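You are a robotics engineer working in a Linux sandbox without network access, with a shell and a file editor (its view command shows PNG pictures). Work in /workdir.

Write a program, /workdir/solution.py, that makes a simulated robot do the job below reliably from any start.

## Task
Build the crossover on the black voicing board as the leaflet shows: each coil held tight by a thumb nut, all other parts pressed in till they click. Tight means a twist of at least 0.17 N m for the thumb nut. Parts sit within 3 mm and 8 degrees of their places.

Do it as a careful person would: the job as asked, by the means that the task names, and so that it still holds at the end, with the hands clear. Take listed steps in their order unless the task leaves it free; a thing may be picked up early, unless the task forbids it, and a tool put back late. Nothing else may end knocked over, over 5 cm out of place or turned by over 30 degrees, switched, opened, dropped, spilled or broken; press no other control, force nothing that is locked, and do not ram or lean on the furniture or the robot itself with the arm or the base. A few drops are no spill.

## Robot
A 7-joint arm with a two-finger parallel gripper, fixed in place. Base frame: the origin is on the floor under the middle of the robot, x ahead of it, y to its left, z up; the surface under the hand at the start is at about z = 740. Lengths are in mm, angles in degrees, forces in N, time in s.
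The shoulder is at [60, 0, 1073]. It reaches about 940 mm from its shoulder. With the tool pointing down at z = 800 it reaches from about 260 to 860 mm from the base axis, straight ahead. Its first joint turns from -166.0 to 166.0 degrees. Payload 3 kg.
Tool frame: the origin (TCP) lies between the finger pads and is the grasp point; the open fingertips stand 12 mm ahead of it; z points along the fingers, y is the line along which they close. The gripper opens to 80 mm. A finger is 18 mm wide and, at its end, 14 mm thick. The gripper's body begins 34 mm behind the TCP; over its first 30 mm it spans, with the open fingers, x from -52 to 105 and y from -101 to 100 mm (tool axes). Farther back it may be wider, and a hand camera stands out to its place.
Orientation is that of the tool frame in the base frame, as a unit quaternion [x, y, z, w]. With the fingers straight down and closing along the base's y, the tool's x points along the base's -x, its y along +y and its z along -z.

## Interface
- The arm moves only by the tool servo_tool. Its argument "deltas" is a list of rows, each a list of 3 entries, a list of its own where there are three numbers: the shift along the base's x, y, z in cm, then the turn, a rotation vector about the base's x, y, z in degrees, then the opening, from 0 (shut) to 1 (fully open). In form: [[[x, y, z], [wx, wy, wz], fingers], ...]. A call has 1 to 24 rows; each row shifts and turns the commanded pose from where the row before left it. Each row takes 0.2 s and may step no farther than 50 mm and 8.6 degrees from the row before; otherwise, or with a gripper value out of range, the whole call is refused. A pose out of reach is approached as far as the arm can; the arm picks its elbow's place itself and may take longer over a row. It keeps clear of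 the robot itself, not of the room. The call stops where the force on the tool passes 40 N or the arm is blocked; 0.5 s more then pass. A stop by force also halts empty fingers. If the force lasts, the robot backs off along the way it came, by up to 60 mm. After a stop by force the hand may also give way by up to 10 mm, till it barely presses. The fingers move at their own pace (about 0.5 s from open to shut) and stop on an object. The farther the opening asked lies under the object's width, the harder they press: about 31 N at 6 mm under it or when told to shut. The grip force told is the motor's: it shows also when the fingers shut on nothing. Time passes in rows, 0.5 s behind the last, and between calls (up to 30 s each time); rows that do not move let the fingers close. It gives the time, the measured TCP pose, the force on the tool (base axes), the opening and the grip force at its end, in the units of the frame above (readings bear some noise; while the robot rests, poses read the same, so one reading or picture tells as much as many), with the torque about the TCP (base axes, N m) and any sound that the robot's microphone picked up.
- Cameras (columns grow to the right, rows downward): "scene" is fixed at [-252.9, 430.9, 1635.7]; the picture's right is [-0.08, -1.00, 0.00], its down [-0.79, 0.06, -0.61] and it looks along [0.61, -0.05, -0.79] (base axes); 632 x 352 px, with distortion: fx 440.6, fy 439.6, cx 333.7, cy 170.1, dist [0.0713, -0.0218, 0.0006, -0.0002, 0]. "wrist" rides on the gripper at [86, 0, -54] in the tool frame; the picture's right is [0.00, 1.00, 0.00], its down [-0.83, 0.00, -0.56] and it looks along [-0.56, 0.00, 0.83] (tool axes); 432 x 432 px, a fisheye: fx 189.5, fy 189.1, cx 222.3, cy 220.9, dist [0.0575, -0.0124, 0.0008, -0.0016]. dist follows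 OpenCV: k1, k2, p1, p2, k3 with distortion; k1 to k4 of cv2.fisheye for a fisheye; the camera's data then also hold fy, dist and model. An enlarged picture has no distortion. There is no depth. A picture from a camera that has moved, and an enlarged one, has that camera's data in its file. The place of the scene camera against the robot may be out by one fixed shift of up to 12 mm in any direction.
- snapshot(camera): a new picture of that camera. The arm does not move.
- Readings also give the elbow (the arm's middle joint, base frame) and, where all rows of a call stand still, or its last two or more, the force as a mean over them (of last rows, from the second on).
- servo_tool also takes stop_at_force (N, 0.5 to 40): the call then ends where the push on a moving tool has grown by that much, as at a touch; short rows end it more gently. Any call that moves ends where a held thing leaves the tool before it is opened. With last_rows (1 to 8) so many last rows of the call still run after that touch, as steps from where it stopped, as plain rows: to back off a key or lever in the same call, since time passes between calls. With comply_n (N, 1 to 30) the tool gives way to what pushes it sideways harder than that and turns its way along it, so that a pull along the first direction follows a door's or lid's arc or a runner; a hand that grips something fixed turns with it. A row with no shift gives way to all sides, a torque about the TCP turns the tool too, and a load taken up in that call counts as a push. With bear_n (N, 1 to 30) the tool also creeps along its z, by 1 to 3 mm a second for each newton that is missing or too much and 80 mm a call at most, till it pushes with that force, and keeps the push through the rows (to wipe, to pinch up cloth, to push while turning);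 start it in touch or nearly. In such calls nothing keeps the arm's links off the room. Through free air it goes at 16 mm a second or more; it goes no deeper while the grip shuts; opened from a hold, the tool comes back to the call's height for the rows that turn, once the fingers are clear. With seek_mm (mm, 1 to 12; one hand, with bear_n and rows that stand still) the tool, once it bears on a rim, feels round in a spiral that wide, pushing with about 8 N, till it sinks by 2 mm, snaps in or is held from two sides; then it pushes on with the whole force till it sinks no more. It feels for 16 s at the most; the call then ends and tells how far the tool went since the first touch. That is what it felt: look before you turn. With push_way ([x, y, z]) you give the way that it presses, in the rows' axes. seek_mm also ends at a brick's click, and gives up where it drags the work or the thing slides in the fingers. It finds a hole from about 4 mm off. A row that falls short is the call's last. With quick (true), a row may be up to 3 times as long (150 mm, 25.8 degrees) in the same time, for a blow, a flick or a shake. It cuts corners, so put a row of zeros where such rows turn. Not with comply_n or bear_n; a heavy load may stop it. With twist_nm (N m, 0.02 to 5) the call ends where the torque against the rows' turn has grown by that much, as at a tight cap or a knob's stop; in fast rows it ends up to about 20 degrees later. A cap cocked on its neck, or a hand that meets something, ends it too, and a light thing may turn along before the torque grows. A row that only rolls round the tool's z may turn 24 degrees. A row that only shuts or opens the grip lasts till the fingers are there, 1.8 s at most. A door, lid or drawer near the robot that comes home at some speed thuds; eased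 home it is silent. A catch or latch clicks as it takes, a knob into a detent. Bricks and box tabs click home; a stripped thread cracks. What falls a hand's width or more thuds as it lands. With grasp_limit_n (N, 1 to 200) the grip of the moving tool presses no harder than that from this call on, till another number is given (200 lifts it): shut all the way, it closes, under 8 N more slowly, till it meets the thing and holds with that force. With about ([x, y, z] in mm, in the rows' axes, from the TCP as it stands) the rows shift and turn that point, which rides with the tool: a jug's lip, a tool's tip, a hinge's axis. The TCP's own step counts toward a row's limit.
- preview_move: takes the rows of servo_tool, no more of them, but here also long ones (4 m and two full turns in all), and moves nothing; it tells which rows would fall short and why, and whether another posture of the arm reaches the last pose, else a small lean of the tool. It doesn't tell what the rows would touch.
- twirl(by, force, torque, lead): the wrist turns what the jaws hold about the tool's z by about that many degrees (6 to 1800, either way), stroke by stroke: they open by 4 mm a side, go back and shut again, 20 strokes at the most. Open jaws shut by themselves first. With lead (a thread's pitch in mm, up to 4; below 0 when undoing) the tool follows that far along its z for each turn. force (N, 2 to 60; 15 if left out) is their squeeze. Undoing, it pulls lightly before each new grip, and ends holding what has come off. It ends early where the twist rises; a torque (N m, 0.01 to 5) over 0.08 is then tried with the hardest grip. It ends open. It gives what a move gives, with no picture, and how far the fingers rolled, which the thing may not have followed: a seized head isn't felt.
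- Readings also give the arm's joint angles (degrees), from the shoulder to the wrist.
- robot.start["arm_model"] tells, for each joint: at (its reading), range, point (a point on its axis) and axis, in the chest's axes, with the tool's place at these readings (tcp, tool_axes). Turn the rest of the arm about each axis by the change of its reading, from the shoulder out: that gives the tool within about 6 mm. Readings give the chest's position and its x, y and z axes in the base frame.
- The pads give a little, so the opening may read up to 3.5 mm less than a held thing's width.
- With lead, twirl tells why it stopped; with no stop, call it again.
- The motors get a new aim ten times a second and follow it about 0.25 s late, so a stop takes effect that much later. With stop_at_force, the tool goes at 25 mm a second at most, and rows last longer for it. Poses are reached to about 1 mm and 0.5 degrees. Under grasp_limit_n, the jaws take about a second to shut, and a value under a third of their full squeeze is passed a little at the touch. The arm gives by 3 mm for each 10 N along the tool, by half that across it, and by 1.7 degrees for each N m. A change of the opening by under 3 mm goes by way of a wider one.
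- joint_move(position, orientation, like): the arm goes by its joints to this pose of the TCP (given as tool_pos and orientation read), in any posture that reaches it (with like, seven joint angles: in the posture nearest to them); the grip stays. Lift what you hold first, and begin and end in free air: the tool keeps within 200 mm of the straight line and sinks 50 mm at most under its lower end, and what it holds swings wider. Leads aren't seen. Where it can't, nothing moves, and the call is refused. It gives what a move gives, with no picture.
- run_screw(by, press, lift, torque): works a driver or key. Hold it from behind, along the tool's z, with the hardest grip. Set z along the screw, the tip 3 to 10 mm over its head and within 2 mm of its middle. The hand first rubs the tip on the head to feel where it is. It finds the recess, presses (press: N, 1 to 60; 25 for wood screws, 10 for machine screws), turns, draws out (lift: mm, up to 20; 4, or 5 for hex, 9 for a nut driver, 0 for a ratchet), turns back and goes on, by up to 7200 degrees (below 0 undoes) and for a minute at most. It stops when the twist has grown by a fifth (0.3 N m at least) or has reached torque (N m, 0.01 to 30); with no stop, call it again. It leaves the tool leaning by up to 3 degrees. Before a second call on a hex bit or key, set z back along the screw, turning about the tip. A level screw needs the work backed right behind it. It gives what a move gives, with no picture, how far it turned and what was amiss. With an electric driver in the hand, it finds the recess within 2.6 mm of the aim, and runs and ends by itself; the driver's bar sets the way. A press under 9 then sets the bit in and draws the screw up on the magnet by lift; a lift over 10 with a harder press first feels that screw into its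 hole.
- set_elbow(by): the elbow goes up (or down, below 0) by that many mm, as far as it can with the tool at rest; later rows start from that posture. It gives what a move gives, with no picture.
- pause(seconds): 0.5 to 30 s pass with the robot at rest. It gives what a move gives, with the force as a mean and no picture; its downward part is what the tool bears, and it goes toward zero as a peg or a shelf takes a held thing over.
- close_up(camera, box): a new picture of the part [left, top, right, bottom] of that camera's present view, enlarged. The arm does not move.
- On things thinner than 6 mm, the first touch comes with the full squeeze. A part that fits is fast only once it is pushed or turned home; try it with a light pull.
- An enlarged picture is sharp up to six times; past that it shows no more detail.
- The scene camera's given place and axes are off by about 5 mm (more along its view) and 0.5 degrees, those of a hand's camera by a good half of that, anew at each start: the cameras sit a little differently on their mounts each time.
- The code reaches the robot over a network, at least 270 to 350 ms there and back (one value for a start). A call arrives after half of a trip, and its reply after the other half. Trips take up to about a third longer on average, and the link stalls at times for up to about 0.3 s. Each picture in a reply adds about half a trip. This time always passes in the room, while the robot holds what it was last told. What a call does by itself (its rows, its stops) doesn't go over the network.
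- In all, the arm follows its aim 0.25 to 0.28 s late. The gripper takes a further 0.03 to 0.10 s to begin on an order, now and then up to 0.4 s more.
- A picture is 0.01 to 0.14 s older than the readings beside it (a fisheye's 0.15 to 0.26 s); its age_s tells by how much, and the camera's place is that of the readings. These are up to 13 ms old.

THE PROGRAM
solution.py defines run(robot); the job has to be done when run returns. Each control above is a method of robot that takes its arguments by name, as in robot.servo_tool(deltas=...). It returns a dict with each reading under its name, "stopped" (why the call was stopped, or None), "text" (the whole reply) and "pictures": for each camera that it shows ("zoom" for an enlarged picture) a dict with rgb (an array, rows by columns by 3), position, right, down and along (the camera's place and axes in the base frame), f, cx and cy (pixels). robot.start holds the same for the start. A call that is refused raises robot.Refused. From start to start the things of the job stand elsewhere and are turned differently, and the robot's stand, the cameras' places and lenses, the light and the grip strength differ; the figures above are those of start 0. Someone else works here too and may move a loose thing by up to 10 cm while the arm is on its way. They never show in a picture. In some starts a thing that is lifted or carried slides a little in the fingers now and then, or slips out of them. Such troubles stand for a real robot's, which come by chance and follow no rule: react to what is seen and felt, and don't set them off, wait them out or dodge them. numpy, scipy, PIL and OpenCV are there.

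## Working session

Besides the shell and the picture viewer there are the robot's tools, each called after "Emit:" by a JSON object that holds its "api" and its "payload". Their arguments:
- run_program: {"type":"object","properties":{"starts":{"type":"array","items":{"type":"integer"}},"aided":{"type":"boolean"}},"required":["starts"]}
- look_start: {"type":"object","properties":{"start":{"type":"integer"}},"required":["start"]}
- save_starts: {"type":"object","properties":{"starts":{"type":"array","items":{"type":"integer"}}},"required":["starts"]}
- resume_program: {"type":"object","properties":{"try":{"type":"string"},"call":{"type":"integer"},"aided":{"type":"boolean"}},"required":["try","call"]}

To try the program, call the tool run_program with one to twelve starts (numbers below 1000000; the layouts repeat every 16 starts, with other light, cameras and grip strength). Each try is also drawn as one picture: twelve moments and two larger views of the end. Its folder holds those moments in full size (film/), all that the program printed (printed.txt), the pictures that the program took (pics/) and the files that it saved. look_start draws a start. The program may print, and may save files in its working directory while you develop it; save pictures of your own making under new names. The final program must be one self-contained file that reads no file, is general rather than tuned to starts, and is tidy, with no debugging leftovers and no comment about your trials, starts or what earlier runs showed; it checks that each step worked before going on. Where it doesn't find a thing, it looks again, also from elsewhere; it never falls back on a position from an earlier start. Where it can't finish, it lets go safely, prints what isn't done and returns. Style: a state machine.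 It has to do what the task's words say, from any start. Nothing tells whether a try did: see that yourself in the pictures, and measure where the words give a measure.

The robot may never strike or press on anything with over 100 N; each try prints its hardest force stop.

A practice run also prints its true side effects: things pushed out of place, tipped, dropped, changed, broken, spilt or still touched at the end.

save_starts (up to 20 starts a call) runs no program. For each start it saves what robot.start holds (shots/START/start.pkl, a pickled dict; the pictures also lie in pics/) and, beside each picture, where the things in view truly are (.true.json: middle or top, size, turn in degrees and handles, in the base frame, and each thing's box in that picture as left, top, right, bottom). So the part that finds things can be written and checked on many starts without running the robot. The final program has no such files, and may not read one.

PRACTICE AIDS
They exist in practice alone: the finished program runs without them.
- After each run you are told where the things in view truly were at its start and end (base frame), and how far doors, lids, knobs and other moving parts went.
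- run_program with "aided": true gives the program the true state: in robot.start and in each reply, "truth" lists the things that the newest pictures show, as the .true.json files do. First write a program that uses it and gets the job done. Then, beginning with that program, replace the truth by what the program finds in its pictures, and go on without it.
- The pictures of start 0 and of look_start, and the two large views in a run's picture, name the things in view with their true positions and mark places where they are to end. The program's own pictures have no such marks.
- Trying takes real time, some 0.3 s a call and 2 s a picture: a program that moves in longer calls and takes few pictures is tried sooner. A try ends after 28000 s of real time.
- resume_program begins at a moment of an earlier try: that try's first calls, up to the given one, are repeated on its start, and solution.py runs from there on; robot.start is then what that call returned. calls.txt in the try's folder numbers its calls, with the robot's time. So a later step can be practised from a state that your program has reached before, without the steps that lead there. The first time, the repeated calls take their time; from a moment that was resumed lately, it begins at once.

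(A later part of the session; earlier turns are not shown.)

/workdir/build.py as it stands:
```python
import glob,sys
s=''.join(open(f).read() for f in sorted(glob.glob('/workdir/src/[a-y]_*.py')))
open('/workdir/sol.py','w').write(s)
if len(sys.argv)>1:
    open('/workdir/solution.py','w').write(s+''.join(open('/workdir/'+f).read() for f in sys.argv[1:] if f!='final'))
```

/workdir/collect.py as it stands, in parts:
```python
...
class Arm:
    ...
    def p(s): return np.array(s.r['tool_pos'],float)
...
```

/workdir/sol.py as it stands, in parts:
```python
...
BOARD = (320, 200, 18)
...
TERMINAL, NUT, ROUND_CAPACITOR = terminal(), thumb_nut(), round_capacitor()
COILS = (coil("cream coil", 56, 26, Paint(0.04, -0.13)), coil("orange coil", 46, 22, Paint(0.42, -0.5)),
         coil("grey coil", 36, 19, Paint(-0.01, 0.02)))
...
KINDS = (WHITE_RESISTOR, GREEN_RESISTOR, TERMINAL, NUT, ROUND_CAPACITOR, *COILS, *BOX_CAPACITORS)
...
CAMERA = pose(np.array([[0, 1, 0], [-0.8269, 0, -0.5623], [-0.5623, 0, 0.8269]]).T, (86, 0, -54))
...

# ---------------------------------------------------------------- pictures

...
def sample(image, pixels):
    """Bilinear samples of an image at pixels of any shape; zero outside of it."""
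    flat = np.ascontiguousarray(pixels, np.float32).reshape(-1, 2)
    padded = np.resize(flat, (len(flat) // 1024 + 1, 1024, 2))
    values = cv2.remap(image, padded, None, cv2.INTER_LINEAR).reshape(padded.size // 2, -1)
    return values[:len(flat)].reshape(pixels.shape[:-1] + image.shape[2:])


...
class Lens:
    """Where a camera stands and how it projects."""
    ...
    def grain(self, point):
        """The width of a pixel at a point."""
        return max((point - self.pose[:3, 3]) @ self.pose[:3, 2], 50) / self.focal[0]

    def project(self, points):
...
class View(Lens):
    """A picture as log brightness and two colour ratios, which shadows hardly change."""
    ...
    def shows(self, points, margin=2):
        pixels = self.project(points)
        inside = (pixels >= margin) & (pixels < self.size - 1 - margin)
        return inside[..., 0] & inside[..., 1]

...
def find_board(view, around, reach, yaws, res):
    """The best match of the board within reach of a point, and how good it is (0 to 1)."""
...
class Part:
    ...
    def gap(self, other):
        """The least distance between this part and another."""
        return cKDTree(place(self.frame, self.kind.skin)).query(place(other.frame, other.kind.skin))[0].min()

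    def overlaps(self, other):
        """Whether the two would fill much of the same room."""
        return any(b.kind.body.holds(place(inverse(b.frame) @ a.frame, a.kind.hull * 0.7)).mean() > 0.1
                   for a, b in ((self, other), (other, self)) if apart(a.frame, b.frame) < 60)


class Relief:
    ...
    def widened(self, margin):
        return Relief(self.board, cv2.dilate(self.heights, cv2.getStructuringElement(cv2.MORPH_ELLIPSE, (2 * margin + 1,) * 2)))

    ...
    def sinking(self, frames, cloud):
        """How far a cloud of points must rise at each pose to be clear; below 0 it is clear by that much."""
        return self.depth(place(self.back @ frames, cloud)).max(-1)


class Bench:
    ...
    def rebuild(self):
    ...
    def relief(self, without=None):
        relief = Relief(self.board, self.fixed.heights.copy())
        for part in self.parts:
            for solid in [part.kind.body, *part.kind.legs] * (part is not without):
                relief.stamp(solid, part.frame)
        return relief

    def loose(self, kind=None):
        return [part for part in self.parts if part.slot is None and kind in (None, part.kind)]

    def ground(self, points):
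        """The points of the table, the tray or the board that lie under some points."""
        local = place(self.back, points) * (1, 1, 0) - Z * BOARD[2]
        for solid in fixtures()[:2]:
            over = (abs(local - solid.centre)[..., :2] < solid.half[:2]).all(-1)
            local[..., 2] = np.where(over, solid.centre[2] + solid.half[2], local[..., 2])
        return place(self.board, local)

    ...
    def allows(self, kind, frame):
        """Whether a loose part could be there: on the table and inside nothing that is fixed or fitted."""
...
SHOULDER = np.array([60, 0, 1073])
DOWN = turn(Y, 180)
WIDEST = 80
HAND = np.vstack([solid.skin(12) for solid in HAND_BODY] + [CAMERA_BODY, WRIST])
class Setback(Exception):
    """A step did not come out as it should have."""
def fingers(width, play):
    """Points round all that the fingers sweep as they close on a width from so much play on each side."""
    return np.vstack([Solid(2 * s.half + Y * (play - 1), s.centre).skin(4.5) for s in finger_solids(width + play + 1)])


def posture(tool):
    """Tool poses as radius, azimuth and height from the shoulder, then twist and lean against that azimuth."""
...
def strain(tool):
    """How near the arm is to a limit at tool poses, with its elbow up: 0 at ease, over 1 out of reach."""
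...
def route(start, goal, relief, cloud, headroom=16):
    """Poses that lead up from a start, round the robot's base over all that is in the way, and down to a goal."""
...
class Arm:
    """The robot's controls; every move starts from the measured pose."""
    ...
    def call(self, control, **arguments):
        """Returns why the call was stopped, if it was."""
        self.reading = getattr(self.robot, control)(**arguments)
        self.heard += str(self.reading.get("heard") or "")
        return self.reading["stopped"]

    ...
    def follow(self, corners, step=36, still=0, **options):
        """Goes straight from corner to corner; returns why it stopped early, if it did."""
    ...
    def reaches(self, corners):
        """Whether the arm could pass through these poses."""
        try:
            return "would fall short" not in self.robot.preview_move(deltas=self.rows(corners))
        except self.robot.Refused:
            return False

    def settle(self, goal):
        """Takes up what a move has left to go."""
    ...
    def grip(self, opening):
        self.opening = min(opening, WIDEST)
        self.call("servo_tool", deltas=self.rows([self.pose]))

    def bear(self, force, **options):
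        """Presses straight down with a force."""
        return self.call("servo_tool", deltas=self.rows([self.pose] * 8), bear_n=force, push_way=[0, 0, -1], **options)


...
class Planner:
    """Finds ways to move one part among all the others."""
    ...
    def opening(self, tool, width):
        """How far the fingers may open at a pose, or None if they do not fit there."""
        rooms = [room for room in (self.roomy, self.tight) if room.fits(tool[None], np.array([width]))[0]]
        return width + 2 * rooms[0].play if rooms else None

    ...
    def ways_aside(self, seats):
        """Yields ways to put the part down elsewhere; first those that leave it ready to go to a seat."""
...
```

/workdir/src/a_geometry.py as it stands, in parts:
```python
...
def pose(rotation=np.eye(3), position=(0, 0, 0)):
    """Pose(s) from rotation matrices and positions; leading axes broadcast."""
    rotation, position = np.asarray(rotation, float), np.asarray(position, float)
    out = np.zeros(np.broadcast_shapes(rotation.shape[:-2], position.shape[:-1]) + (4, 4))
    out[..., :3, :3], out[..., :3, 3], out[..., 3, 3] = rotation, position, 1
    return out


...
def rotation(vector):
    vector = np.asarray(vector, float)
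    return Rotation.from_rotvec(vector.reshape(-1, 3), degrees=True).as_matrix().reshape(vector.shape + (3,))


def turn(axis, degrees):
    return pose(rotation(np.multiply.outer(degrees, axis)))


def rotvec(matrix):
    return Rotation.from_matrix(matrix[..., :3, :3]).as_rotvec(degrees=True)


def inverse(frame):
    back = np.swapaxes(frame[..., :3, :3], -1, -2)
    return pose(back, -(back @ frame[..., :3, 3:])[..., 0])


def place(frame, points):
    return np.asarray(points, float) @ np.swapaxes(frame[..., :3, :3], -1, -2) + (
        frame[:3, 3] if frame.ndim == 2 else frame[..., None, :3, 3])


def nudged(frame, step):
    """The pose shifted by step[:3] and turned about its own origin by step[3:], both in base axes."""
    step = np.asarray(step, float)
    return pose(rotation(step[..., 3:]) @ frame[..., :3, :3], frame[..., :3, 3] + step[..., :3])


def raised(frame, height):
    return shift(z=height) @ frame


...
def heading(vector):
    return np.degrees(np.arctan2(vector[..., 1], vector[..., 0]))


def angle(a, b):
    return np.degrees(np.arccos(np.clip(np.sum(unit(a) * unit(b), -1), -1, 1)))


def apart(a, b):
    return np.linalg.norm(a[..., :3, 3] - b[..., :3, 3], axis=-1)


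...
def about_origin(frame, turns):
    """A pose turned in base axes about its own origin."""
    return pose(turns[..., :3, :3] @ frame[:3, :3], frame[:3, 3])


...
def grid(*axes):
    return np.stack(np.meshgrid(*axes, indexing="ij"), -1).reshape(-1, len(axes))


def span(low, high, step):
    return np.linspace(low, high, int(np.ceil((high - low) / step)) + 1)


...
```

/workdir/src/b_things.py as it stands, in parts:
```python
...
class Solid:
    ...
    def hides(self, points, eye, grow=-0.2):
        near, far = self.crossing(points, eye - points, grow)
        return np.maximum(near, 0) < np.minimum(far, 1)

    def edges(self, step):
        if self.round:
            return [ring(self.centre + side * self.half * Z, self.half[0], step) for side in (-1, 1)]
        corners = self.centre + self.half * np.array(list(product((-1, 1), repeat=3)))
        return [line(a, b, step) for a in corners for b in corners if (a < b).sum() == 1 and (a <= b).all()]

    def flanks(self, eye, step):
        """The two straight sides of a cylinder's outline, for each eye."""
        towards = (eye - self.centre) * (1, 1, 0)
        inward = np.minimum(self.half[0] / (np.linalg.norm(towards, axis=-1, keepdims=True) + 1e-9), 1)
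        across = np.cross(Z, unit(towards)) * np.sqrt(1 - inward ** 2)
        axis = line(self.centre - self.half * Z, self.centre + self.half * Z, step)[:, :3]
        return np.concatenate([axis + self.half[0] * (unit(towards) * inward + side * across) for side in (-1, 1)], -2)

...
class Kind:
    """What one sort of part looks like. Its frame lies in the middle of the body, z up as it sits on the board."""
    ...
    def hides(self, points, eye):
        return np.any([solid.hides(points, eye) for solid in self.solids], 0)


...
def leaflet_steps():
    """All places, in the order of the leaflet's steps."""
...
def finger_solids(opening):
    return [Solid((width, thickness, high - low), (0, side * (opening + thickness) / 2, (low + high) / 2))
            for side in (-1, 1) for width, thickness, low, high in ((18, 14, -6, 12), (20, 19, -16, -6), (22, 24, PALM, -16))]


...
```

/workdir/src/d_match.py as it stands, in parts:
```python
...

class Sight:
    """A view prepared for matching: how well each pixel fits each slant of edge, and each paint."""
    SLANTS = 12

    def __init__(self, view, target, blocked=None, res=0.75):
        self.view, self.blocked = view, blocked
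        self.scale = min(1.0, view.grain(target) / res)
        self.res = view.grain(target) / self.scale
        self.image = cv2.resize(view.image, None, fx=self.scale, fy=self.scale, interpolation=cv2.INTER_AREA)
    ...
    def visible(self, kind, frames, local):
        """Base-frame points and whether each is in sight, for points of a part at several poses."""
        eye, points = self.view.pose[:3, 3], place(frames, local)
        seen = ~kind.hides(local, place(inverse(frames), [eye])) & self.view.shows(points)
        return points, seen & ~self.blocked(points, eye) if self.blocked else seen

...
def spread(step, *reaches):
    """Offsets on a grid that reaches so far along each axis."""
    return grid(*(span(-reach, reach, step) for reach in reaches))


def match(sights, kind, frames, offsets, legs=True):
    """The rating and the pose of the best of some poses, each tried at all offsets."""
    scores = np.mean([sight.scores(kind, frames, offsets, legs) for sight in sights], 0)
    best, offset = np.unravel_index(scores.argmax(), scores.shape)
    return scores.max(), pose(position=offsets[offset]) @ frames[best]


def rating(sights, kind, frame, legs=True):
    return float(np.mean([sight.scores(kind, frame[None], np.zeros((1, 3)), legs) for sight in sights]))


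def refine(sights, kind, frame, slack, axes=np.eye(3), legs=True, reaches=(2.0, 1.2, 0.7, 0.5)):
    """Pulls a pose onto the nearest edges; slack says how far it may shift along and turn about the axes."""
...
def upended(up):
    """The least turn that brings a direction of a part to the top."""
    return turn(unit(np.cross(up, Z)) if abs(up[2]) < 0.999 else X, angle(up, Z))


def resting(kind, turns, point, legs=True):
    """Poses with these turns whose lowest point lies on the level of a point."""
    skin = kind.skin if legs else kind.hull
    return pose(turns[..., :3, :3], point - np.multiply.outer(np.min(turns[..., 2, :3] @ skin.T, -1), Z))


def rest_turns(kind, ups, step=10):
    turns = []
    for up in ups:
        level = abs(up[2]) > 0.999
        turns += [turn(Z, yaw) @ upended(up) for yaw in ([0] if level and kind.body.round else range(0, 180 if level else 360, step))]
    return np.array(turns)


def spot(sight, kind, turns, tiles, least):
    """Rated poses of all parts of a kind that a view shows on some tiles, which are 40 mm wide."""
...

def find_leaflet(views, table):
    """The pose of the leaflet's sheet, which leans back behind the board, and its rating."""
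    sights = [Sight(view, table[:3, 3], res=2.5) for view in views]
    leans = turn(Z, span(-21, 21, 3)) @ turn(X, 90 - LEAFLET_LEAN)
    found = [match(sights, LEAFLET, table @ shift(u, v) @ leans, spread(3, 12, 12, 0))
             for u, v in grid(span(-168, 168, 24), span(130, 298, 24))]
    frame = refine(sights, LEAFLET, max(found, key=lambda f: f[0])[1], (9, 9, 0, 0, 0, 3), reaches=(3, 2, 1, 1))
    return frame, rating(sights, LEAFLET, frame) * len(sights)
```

```bash
cd /workdir; python3 - <<'E'
s=open('src/d_match.py').read()
i=s.index('def find_leaflet(')
new='''def polish(sights, kind, frame, axes, ways, steps):
    """Climbs to the best rating by turns about some axes and shifts along some ways, in ever smaller steps."""
    for step in steps:
        turns = pose(rotation(spread(1, *[1] * len(axes)) @ np.reshape(axes, (-1, 3)) * step * 3)) if len(axes) else np.eye(4)[None]
        offsets = spread(1, *[3] * len(ways)) @ np.array(ways) * step / 2
        frame = match(sights, kind, about_origin(frame, turns), offsets, legs=False)[1]
    return frame


def any_turn(kind):
    """Turns of a part to all sides, about 14 degrees apart."""
    index = np.arange(220)
    height = 1 - (index + 0.5) / 110
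    ups = np.c_[np.sqrt(1 - height[:, None] ** 2) * np.c_[np.cos(2.4 * index), np.sin(2.4 * index)], height]
    tilts = inverse(np.array([upended(up) for up in ups]))
    return (tilts[:, None] @ turn(Z, [0] if kind.body.round else np.arange(0, 180, 15))).reshape(-1, 4, 4)


def locate(views, kind, frame, floor, ups):
    """The rating and the exact pose of a part that two views show near a pose: at rest on a floor, or else tilted."""
    sights = [Sight(view, frame[:3, 3]) for view in views]
    frame = match(sights, kind, resting(kind, rest_turns(kind, ups, 6), floor, legs=False), spread(1, 9, 9, 0), legs=False)[1]
    frame = polish(sights, kind, frame, [Z], [X, Y], (0.8, 0.5))
    flat = refine(sights, kind, frame, (3, 3, 0, 0, 0, 8), legs=False)
    score = rating(sights, kind, flat, legs=False)
    if score > SURE and (flat[2, 2] > 0.99 or not kind.body.round):
        return score, flat
    coarse, middle = [Sight(view, floor, res=1.4) for view in views], np.r_[frame[:2, 3], floor[2] + kind.body.half.min() + 6]
    starts = [match(coarse, kind, pose(turns[:, :3, :3], middle), spread(2, 12, 12, 14), legs=False)
              for turns in np.array_split(any_turn(kind), 10)]
    starts = [flat] + [start for _, start in sorted(starts, key=lambda start: -start[0])[:4]]
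    frames = [refine(sights, kind, polish(sights, kind, start, [X, Y, Z], [X, Y, Z], (2, 1.4, 1, 0.6)), (3, 3, 3, 8, 8, 8), legs=False)
              for start in starts]
    rated = [(rating(sights, kind, frame, legs=False) - 0.04, frame) for frame in frames]
    return max([(score, flat)] + rated, key=lambda pair: pair[0])


def find_legs(views, kind, frame):
    """How well the legs of a part that lies on its side are seen, and its pose with the legs where they are."""
    turns = turn(Z, np.arange(0, 180, 3) if kind.body.round else [0])
    frames = np.concatenate([frame @ turns, frame @ turn(X, 180) @ turns])
    legs = Kind("legs", kind.body, [kind.body], {}, [], pitch=kind.pitch)
    fits = 0
    for view in views:
        sight = Sight(view, frame[:3, 3], res=0.35)
        local = np.concatenate([leg.flanks(place(inverse(frames), [view.pose[:3, 3]]), 0.7) for leg in kind.legs], 1)
        points, seen = sight.visible(legs, frames, local)
        pixels = view.project(points)
        slant = np.rint((heading(view.project(place(frames, local + Z)) - pixels) + 90) / 180 * Sight.SLANTS).astype(int)
        cells = sight.cells(pixels[:, None] + spread(1, 2, 2)[:, None] * 0.3 / view.grain(frame[:3, 3]))
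        fit = sight.edges.take(cells + (slant % Sight.SLANTS * sight.sharp.size)[:, None], mode="clip")
        fits = fits + np.sum(fit * seen[:, None], 2).max(1) / (seen.sum(1) + 10) / len(views)
    return fits.max(), frames[fits.argmax()]


'''
s=s[:i]+new+s[i:]
s=s.replace('''class Sight:''','''SURE, LIKELY, FAINT = 0.42, 0.25, 0.14       # ratings of a match


class Sight:''')
open('src/d_match.py','w').write(s)
E
cat > src/h_eyes.py <<'E'


# ---------------------------------------------------------------- looking

GAZE = rotation(Y * -24) @ Z        # the tool's direction in which the hand camera sees past the fingers


class Eyes:
    """The hand camera: where to take it for a view, and its pictures with its errors taken out."""

    def __init__(self, robot, arm):
        self.robot, self.arm = robot, arm
        self.mount, self.cast, self.lens = np.eye(4), np.zeros(3), Lens(robot.start["pictures"]["wrist"])

    def viewpoints(self, bench, target, distance, yaw, pitch=-6, roll=0):
        """Tool poses that view a point, those nearest to the one asked for first."""
        changes = grid(range(-180, 180, 15), range(-30, 21, 10), (0, 40, 100, 200))
        turns = (turn(Z, yaw + changes[:, 0]) @ DOWN @ turn(Y, pitch + changes[:, 1]) @ turn(X, roll))[:, :3, :3]
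        eyes = target - (distance + changes[:, 2:]) * (turns @ GAZE)
        tools = pose(turns, eyes - turns @ CAMERA[:3, 3])
        load = strain(tools)
        costs = abs(changes) @ (1 / 40, 1 / 15, 1 / 50) + load ** 2 + 20 * bench.hides(target + 0 * eyes, eyes)
        clear = bench.relief().widened(20).sinking(tools, np.vstack([HAND, fingers(1, 39)[::3]])) < -25
        return [tools[i] for i in np.argsort(costs) if clear[i] and load[i] < 0.9]

    def zoom(self, target, radius):
        """An enlarged view of all within a radius of a point."""
        self.lens.pose = self.arm.pose @ CAMERA @ self.mount
        half = np.clip(np.arctan(radius / np.linalg.norm(target - self.lens.pose[:3, 3])) * self.lens.focal[0], 36, 130)
        centre = np.clip(self.lens.project(target), half + 1, 431 - half)
        reply = self.robot.close_up(camera="wrist", box=np.r_[centre - half, centre + half].tolist())
        view = View(reply["pictures"]["zoom"], self.mount, self.cast)
        view.tool, view.opening = self.arm.pose, self.arm.width
        return view

    def balance(self, views, bench):
        """Takes the colour cast out of these views and all later ones, by the grey of the table."""
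        points = bench.tiles()
        points = points[points[:, 2] < bench.table[2, 3] + 1]
        cast = np.median(np.vstack([sample(view.image, view.project(points[view.shows(points)])) for view in views]), 0) * (0, 1, 1)
        self.cast += cast
        for view in views:
            view.image -= cast


def behind_fingers(view):
    """A test of whether the fingers hide points from a view."""
    back = inverse(view.tool)
    return lambda points, eye: np.any([solid.hides(place(back, points), place(back, eye), 0.5)
                                       for solid in finger_solids(view.opening)], 0)


def open_tiles(bench, view, tiles):
    """Those tiles that a view shows and that neither the fingers nor the leaflet hide."""
    corners, eye = tiles[:, None] + spread(20, 20, 20, 0), view.pose[:3, 3]
    return tiles[view.shows(tiles, 8) & ~bench.hides(tiles + 20 * Z, eye) & ~behind_fingers(view)(corners, eye).any(1)]


def scan(bench, views, tiles, kinds, astray=None):
    """The loose parts that some views show on some tiles; one kind may lie any way up, and on the board too."""
    found = []
    for view in views:
        shown = open_tiles(bench, view, tiles)
        if len(shown):
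            sight, beside = Sight(view, shown.mean(0)), shown[shown[:, 2] < bench.board[2, 3] - 1]
            for kind in kinds:
                ups = kind.rests if kind in (astray, ROUND_CAPACITOR) else [Z]
                found += [Part(kind, frame, score) for score, frame
                          in spot(sight, kind, rest_turns(kind, ups), shown if kind is astray else beside, FAINT)]
    parts = []
    for part in sorted(found, key=lambda part: -part.score):
        if bench.allows(part.kind, part.frame) and not any(part.overlaps(other) for other in parts):
            parts.append(part)
    return parts


def in_hand(view, kind, frame):
    """The rating and the pose of a held part that should be at a pose but may have slid between the pads."""
    axes, sights = view.tool[:3, :3], [Sight(view, frame[:3, 3], behind_fingers(view), res=0.5)]
    frames = about_origin(frame, turn(axes[:, 1], span(-24, 24, 3)))
    frame = match(sights, kind, frames, spread(0.7, 10, 0, 10) @ axes.T)[1]
    frame = refine(sights, kind, frame, (2, 0.5, 2, 0, 5, 0), axes, reaches=(1.2, 0.8, 0.5, 0.5))
    return rating(sights, kind, frame), frame
E
cat > src/i_job.py <<'E'


# ---------------------------------------------------------------- the job

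TABLE_HEIGHT = 740
CALIBRATION = ((-80, 0, 10, 0), (80, 0, 10, 0), (0, -80, 15, 0), (80, -80, -10, 20),    # u, yaw, pitch, roll
               (-80, 0, -15, -20), (0, 85, 20, 0), (-80, 85, -5, 20), (80, 150, 0, -15))
SETBACKS = 12           # for one place, before the job is given up
TIGHT = 0.3             # N m


class Job:
    """A state machine: each state is a method that does one step and returns the next state."""

    def __init__(self, robot):
        self.robot, self.arm = robot, Arm(robot)
        self.eyes, self.todo = Eyes(robot, self.arm), leaflet_steps()
        self.bench = self.part = self.planner = self.way = self.grip = self.astray = None
        self.setbacks = self.searches = 0

    def run(self):
        state = self.locate_board
        while state:
            try:
                state = state()
            except (Setback, self.robot.Refused) as trouble:
                print(f"{state.__name__}: {trouble}")
                self.setbacks += 1
                state = self.recover

    @property
    def slot(self):
        return self.todo[0]

    # ---- moving and looking

    def cloud(self):
        """Points round the hand and what it holds, in the tool's frame."""
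        held = [] if self.grip is None else [place(inverse(self.grip), self.part.kind.skin)]
        return np.vstack([HAND, fingers(1, max(self.arm.opening, self.arm.width) / 2)[::2], *held])

    def path(self, start, goal):
        return route(start, goal, self.bench.relief().widened(12), self.cloud())

    def travel(self, goal):
        if self.arm.follow(self.path(self.arm.pose, goal), still=2):
            raise Setback(f"the arm stopped on its way: {self.arm.reading['stopped']}")

    def look(self, target, radius, distance, yaw, *lean):
        for tool in self.eyes.viewpoints(self.bench, target, distance, yaw, *lean)[:24:3]:
            if self.arm.reaches(self.path(self.arm.pose, tool)):
                self.travel(tool)
                return self.eyes.zoom(target, radius)
        raise Setback("there is no way to look at a place")

    def outward(self, point):
        return heading(point - SHOULDER)

    def note(self, views, centre, radius):
        """Puts what some views show near a point in the place of what was known there."""
        def near(frame, slack=0):
            return np.linalg.norm(frame[..., :2, 3] - centre[:2], axis=-1) < radius + slack

        tiles, kinds = self.bench.tiles(), [kind for kind in KINDS if any(slot.kind is kind for slot in self.todo)]
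        seen = scan(self.bench, views, tiles[near(pose(position=tiles), 25)], kinds, self.astray)
        kept = [part for part in self.bench.parts if part.slot or not near(part.frame)]
        seen = [part for part in seen if near(part.frame, 15) and part.score > (FAINT if part.kind is self.astray else LIKELY)]
        self.bench.parts = seen + [part for part in kept if part.slot or not any(part.overlaps(other) for other in seen)]

    # ---- states: the bench

    def locate_board(self):
        scene = View(self.robot.snapshot(camera="scene")["pictures"]["scene"])
        board, score = find_board(scene, (350, 0, TABLE_HEIGHT + BOARD[2]), (500, 800), range(0, 360, 3), 4)
        self.bench = Bench(board)
        view = self.look(board[:3, 3], 260, 380, heading(board[:3, 1]) + 80, 5)
        board, score = find_board(view, board[:3, 3], (70, 70), heading(board[:3, 0]) + span(-6, 6, 1), 2)
        if score < 0.25:
            raise Setback("the board is not where the scene camera showed it")
        self.bench = Bench(board)
        return self.calibrate

    def calibrate(self):
        board = self.bench.board
        views = [self.look(place(board, (u, 25, 0)), 125, 240, heading(board[:3, 1]) + yaw, *lean) for u, yaw, *lean in CALIBRATION]
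        board, self.eyes.mount, misfit = calibrate(views, board)
        if misfit > 0.4:
            raise Setback("the board's marks do not fit")
        self.bench = Bench(board)
        return self.survey

    def survey(self):
        bench, views = self.bench, []
        for u, v in ((-350, -95), (-350, 120), (-120, 120), (-120, -95), (120, -95), (120, 120), (340, 120), (340, -95)):
            target = place(bench.table, (u, v, 0))
            views.append(self.look(target, 170, 380, self.outward(target) + 45 * (self.searches % 3), 4))
        if bench.leaflet is None:
            self.eyes.balance(views, bench)
            leaflet, score = find_leaflet(views, bench.table)
            bench.leaflet = leaflet if score > 0.4 else None
            bench.rebuild()
        self.note(views, bench.board[:3, 3], 1000)
        return self.choose

    # ---- states: one part

    def choose(self):
        if not self.todo:
            return self.finish
        parts = self.bench.loose(self.slot.kind)
        if not parts:
            return self.search
        self.part = max(parts, key=lambda part: part.score)
        return self.inspect

    def search(self):
        self.searches += 1
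        self.astray = self.slot.kind
        if self.searches > 7:
            return self.finish
        if self.searches % 2 == 0 or self.part is None:
            return self.survey
        centre = self.bench.ground(self.part.frame[:3, 3])
        self.note([self.look(centre, 160, 320, self.outward(centre) + yaw) for yaw in (-40, 40)], centre, 130)
        return self.choose

    def inspect(self):
        kind, centre = self.part.kind, self.part.frame[:3, 3]
        views = [self.look(centre, 80, 190, self.outward(centre) + yaw) for yaw in (-45, 45)]
        self.note(views, centre, 55)
        parts = [part for part in self.bench.loose(kind) if apart(part.frame, self.part.frame) < 40]
        if not parts:
            print(f"the {kind.name} is not where it was")
            return self.search
        self.part = min(parts, key=lambda part: apart(part.frame, self.part.frame))
        for part in [part for part in self.bench.loose() if part is self.part or part.gap(self.part) < 25]:
            ups = part.kind.rests if part.kind in (self.astray, ROUND_CAPACITOR) else [Z]
            if all(view.shows(part.frame[:3, 3], 30) for view in views):
                part.score, part.frame = locate(views, part.kind, part.frame, self.bench.ground(part.frame[:3, 3]), ups)
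        if self.part.score < 0.2:
            self.bench.parts.remove(self.part)
            raise Setback(f"what looked like a {kind.name} is none")
        return self.find_legs if kind.pitch else self.plan

    def find_legs(self):
        part = self.part
        if part.frame[2, 2] > 0.95:
            if part.kind.body.round:
                part.frame = pose(self.bench.board[:3, :3], part.frame[:3, 3])
            return self.plan
        for _ in range(2):
            before, centre = part.frame, part.frame[:3, 3]
            views = [self.look(centre, 40, 170, heading(before[:3, 2]) + yaw, -10) for yaw in (-50, 50)]
            frame = refine([Sight(view, centre, res=0.5) for view in views], part.kind, before, (2, 2, 2, 5, 5, 5), legs=False)
            score, part.frame = find_legs(views, part.kind, frame)
            if score > 0.2 and before[:3, 2] @ part.frame[:3, 2] > 0:
                return self.plan
        raise Setback(f"the legs of the {part.kind.name} are not to be seen")

    def plan(self):
        part, seats = self.part, self.slot.seats(self.bench.board)
        self.planner = Planner(self.bench, part)
        for fitting, ways in ((True, self.planner.ways(part.frame, seats)), (False, self.planner.ways_aside(seats))):
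            for way in islice(ways, 10 if fitting or part.kind is self.slot.kind else 0):
                start, goal = part.frame @ way.grip, way.goal @ way.grip
                if self.arm.reaches(self.path(self.arm.pose, start)[::2] + [start] + self.path(raised(start, 50), raised(goal, 50))[::2] + [goal]):
                    self.way, self.fitting = way, fitting
                    return self.pick
        raise Setback(f"there is no way to take the {part.kind.name}")

    def pick(self):
        arm, part, way = self.arm, self.part, self.way
        tool = part.frame @ way.grip
        arm.opening = min(self.planner.opening(tool, way.width) or WIDEST, WIDEST)
        over = raised(tool, max(self.bench.relief().widened(6).sinking(tool, self.cloud()), 0) + 10)
        self.travel(over)
        arm.settle(over)
        if arm.follow([raised(tool, 3)], step=4, stop_at_force=6):
            raise Setback("the fingers met something")
        arm.settle(tool)
        tool = arm.pose
        arm.grip(0)
        if not -3.5 < arm.width - way.width < 2:
            raise Setback(f"the fingers closed to {arm.width} mm on the {part.kind.name}")
        off = inverse(tool) @ part.frame @ way.grip
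        self.grip = way.grip @ inverse(nudged(np.eye(4), np.r_[off[:3, 3] * (1, 0, 1), rotvec(off) * Y]))
        self.bench.parts.remove(part)
        if arm.follow([raised(arm.pose, 14)], step=4, stop_at_force=15):
            raise Setback(f"the {part.kind.name} does not come up")
        return self.carry

    def carry(self):
        arm, part = self.arm, self.part
        tool = self.way.goal @ self.grip
        self.travel(raised(tool, max(self.bench.relief().widened(6).sinking(tool, self.cloud()), 0) + 14))
        if arm.width < self.way.width - 4:
            raise Setback(f"the {part.kind.name} has slipped out")
        expected = arm.pose @ inverse(self.grip)
        score, frame = in_hand(self.eyes.zoom(expected[:3, 3], 40), part.kind, expected)
        return self.insert if self.fitting else self.set_down

    def insert(self):
        arm, slot = self.arm, self.slot
        tool = self.way.goal @ self.grip

        def height():
            return arm.pose[2, 3] - tool[2, 3]

        arm.heard = ""
        arm.settle(raised(tool, slot.entry + 8))
        arm.settle(raised(tool, slot.entry + 3))
        arm.follow([raised(arm.pose, -height() - 2)], step=1.5, stop_at_force=4)
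        if height() > slot.entry - 2.5:
            arm.bear(8, seek_mm=4)
        if slot.kind is NUT or slot.kind in COILS:
            done = height() < (8.5 if slot.kind is NUT else 2)
        else:
            if "snap" not in arm.heard:
                arm.bear(14)
            done = "snap" in arm.heard
        if not done:
            raise Setback(f"the {slot.kind.name} does not go in")
        self.part.frame, self.part.slot = self.way.goal, slot
        self.release()
        return self.tighten if slot.kind is NUT else self.advance

    def set_down(self):
        tool = self.way.goal @ self.grip
        self.arm.settle(raised(tool, 8))
        self.arm.follow([raised(tool, -4)], step=1.5, stop_at_force=3)
        self.part.frame = self.arm.pose @ inverse(self.grip)
        self.release()
        return self.choose

    def release(self):
        arm = self.arm
        arm.grip(self.planner.opening(self.way.goal @ self.way.grip, self.way.width) or self.way.width + 5)
        self.grip = None
        self.bench.parts.append(self.part)
        arm.follow([raised(arm.pose, 30)], step=6)

    def tighten(self):
        arm, seat = self.arm, self.slot.seat(self.bench.board)
        tool = pose((turn(Z, self.outward(seat[:3, 3]) + 45) @ DOWN)[:3, :3], seat[:3, 3] + 8 * Z)
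        arm.opening, height = 36, 5
        self.travel(raised(tool, 30))
        arm.settle(raised(tool, 24))
        if arm.follow([raised(tool, height)], step=4, stop_at_force=6):
            raise Setback("the fingers met something")
        for _ in range(7):
            arm.settle(pose((turn(Z, heading(arm.pose[:3, 1]) - 90) @ DOWN)[:3, :3], tool[:3, 3] + height * Z))
            stopped = arm.call("twirl", by=720, force=15, torque=TIGHT, lead=1.0)
            arm.opening, height = arm.width, max(height - 2, 1)
            if stopped:
                break
        arm.follow([raised(arm.pose, 30)], step=6)
        if "torque asked for" not in (stopped or ""):
            raise Setback("the thumb nut does not get tight")
        return self.advance

    def advance(self):
        print(f"{self.slot.name}: the {self.slot.kind.name} is in place")
        self.todo.pop(0)
        self.part = self.astray = None
        self.setbacks = self.searches = 0
        return self.choose

    def recover(self):
        if self.setbacks > 3:
            return self.finish
        arm = self.arm
        if self.grip is not None and arm.width > self.way.width - 4:
            return self.finish
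        self.grip, self.astray = None, self.slot.kind
        arm.grip(arm.width + 8)
        arm.follow([raised(arm.pose, 40)], step=8)
        return self.choose

    def finish(self):
        self.arm.follow([raised(self.arm.pose, 120)])
        for slot in self.todo:
            print(f"not done: {slot.kind.name} at {slot.name}")


def run(robot):
    Job(robot).run()
E
cat > shim.py <<'E'


# ======================= dev shim
import sys, time, pickle, traceback
np.set_printoptions(precision=2, suppress=True, linewidth=200)
LOG = dict(views=[], events=[])
def _say(*a): print('   ', *a)
def _wrap(owner, name, after):
    f = getattr(owner, name) if not isinstance(owner, dict) else owner[name]
    def g(*a, **k):
        t = time.process_time(); r = f(*a, **k); after(r, time.process_time() - t, *a, **k); return r
    g.__name__ = name
    if isinstance(owner, dict): owner[name] = g
    else: setattr(owner, name, g)
_V0 = View.__init__
def _v(self, picture, *a, **k):
    _V0(self, picture, *a, **k); self.pic = picture; self.args = [np.array(x) for x in a]; self.n = len(LOG['views']); LOG['views'].append(self)
View.__init__ = _v
def _b(F):
    B = inverse(JOB.bench.board) @ F
    return f'{B[:3,3]} yaw {heading(B[:3,0]):.1f} tilt {angle(B[:3,2],Z):.1f}'
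def _ev(tag, views, **k): LOG['events'].append(dict(tag=tag, views=[v.n for v in views], **k))
_wrap(globals(), 'calibrate', lambda r, t, views, b: (_say('cal', r[0][:3,3], heading(r[0][:3,0]).round(2), r[1][:3,3], rotvec(r[1]), round(r[2],3), f'{t:.0f}s'), _ev('cal', views, board=b)))
_wrap(globals(), 'find_board', lambda r, t, *a: _say('board', r[0][:3,3], heading(r[0][:3,0]).round(1), round(r[1],2)))
_wrap(globals(), 'find_leaflet', lambda r, t, *a: _say('leaflet', _b(r[0]), round(r[1],2), f'{t:.0f}s'))
_wrap(globals(), 'scan', lambda r, t, b, views, tiles, kinds, astray=None: (_say('scan', [v.n for v in views], ', '.join(f'{p.kind.name[:7]} {p.score:.2f}' for p in r), f'{t:.0f}s'), _ev('scan', views, parts=[(p.kind.name, p.frame, p.score) for p in r], astray=astray and astray.name)))
_wrap(globals(), 'locate', lambda r, t, views, kind, frame, floor, ups: (_say('locate', kind.name, f'{r[0]:.2f}', _b(r[1]), r[1][:3,3], f'{t:.0f}s'), _ev('locate', views, kind=kind.name, start=frame, floor=floor, ups=ups, frame=r[1], score=r[0])))
_wrap(globals(), 'find_legs', lambda r, t, views, kind, frame: (_say('legs', f'{r[0]:.2f}', _b(r[1]), 'x', r[1][:3,0]), _ev('legs', views, kind=kind.name, start=frame, frame=r[1], score=r[0])))
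def _ih(r, t, view, kind, frame):
    T = inverse(view.tool); _say('hand', view.n, f'{r[0]:.2f}', (T @ r[1])[:3,3] - (T @ frame)[:3,3], rotvec(T @ r[1] @ inverse(T @ frame)))
    _ev('hand', [view], kind=kind.name, start=frame, frame=r[1], score=r[0])
_wrap(globals(), 'in_hand', _ih)
def _re(r, t, arm, corners):
    if not r: _say('unreachable', posture(corners[-1]), strain(np.array(corners)).max().round(2))
_wrap(Arm, 'reaches', _re)
STATE = ['']
def _call(r, t, arm, control, **k):
    d = arm.reading; j = JOB
    if STATE[0] in ('insert', 'set_down', 'tighten') or r or d.get('heard') or VERBOSE:
        ref = j.way.goal @ j.grip if j.grip is not None else None
        e = (inverse(j.bench.board)[:3,:3] @ (arm.pose[:3,3] - ref[:3,3]), rotvec(arm.pose @ inverse(ref))) if ref is not None else (arm.pose[:3,3],)
        _say(' ', control[:5], len(k.get('deltas', [])), *[f'{x}={k[x]}' for x in ('bear_n','seek_mm') if x in k], *e, 'F', d.get('mean force', d['contact_force']), 'w', d['gripper_width'], d.get('heard') or '', d.get('fingers rolled',''), (r or '')[:70])
_wrap(Arm, 'call', _call)
VERBOSE = False
def _state(name):
    f = getattr(Job, name)
    def g(self):
        STATE[0] = name; t = time.process_time()
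        if name not in ('choose', 'advance', 'plan'): print(f'> {name} t={self.arm.reading["time_s"]:.0f}')
        r = f(self)
        if name == 'plan' and r.__name__ == 'pick':
            w = self.way; _say('way', 'fit' if self.fitting else 'aside ' + _b(w.goal), w.width, inverse(w.grip)[:3,3], posture(self.part.frame @ w.grip), posture(w.goal @ w.grip), f'{time.process_time()-t:.0f}s')
        if name == 'pick': _say('w', self.arm.width, 'grip', inverse(self.grip)[:3,3])
        return r
    g.__name__ = name; setattr(Job, name, g)
for _n in 'locate_board calibrate survey choose search inspect find_legs plan pick carry insert set_down tighten advance recover finish review put_aside make_room'.split():
    if hasattr(Job, _n): _state(_n)
def run(robot):
    global JOB
    out = sys.stdout; sys.stdout = open('log.txt', 'w', buffering=1); t0 = time.time()
    JOB = Job(robot)
    try:
        if 'PRE' in globals(): PRE(JOB)
        JOB.run()
    except Exception: traceback.print_exc(file=sys.stdout); print('CRASH', file=out)
    b = JOB.bench
    pickle.dump(dict(events=LOG['events'], board=b and b.board, leaflet=b and b.leaflet, mount=JOB.eyes.mount, cast=JOB.eyes.cast,
        parts=b and [(p.kind.name, p.frame, p.score, p.slot and p.slot.name) for p in b.parts],
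        views=[dict(pic=v.pic, tool=getattr(v,'tool',None), opening=getattr(v,'opening',None)) for v in LOG['views']]), open('data.pkl', 'wb'))
    print('left', len(JOB.todo), 'robot s', JOB.arm.reading['time_s'], 'cpu', round(time.process_time()), 'pics', len(LOG['views']), file=out)
E
python3 build.py shim.py; python3 -c "import solution"
```

```text
(no output)
```

Emit:
{"api": "run_program", "payload": {"starts": [0]}}

```text
start 0: the program ran to its end; ended at 627 s after 287 calls; force stops 0; side effects: xo coil big is still touched; picture: runs/021_start0/film.png
truly, at the start (base frame, mm): cream coil middle [199.0, 693.0, 753.0], turned -158.0 degrees; orange coil middle [273.0, 619.0, 751.0], turned 54.0 degrees; grey coil middle [147.0, 461.0, 749.0], turned 80.0 degrees; white resistor middle [200.0, 312.0, 746.0], turned -156.0 degrees; green resistor middle [363.0, 559.0, 746.0], turned -51.0 degrees; white resistor middle [411.0, 119.0, 746.0], turned 105.0 degrees; terminal block middle [623.0, 78.0, 752.0], turned -47.0 degrees; terminal block middle [451.0, 222.0, 752.0], turned 121.0 degrees; terminal block middle [498.0, 83.0, 752.0], turned -162.0 degrees; thumb nut middle [177.0, 517.0, 747.0], turned 141.0 degrees; thumb nut middle [117.0, 363.0, 747.0], turned 30.0 degrees; thumb nut middle [101.0, 516.0, 747.0], turned 5.0 degrees; red capacitor middle [585.0, 263.0, 767.0], turned -45.0 degrees; blue capacitor middle [635.0, 214.0, 764.0], turned -45.0 degrees; yellow capacitor middle [596.0, 177.0, 762.0], turned -45.0 degrees; round capacitor middle [547.0, 227.0, 770.0], turned -45.0 degrees
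truly, at the end (base frame, mm): cream coil middle [325.0, 499.0, 919.0], turned -143.0 degrees; orange coil middle [273.0, 619.0, 751.0], turned 54.0 degrees; grey coil middle [147.0, 461.0, 749.0], turned 80.0 degrees; white resistor middle [264.0, 382.0, 768.0], turned -45.0 degrees; green resistor middle [314.0, 332.0, 769.0], turned -45.0 degrees; white resistor middle [363.0, 283.0, 768.0], turned 135.0 degrees; terminal block middle [263.0, 477.0, 770.0], turned -45.0 degrees; terminal block middle [229.0, 443.0, 770.0], turned 135.0 degrees; thumb nut middle [177.0, 517.0, 747.0], turned 141.0 degrees; thumb nut middle [117.0, 363.0, 747.0], turned 30.0 degrees; thumb nut middle [101.0, 516.0, 747.0], turned 5.0 degrees; red capacitor middle [585.0, 263.0, 767.0], turned -45.0 degrees; blue capacitor middle [635.0, 214.0, 764.0], turned -45.0 degrees; yellow capacitor middle [596.0, 177.0, 762.0], turned -45.0 degrees; round capacitor middle [547.0, 227.0, 770.0], turned -45.0 degrees; round capacitor middle [528.0, 166.0, 768.0], turned 8.0 degrees
left 11 robot s 626.9 cpu 93 pics 48
```

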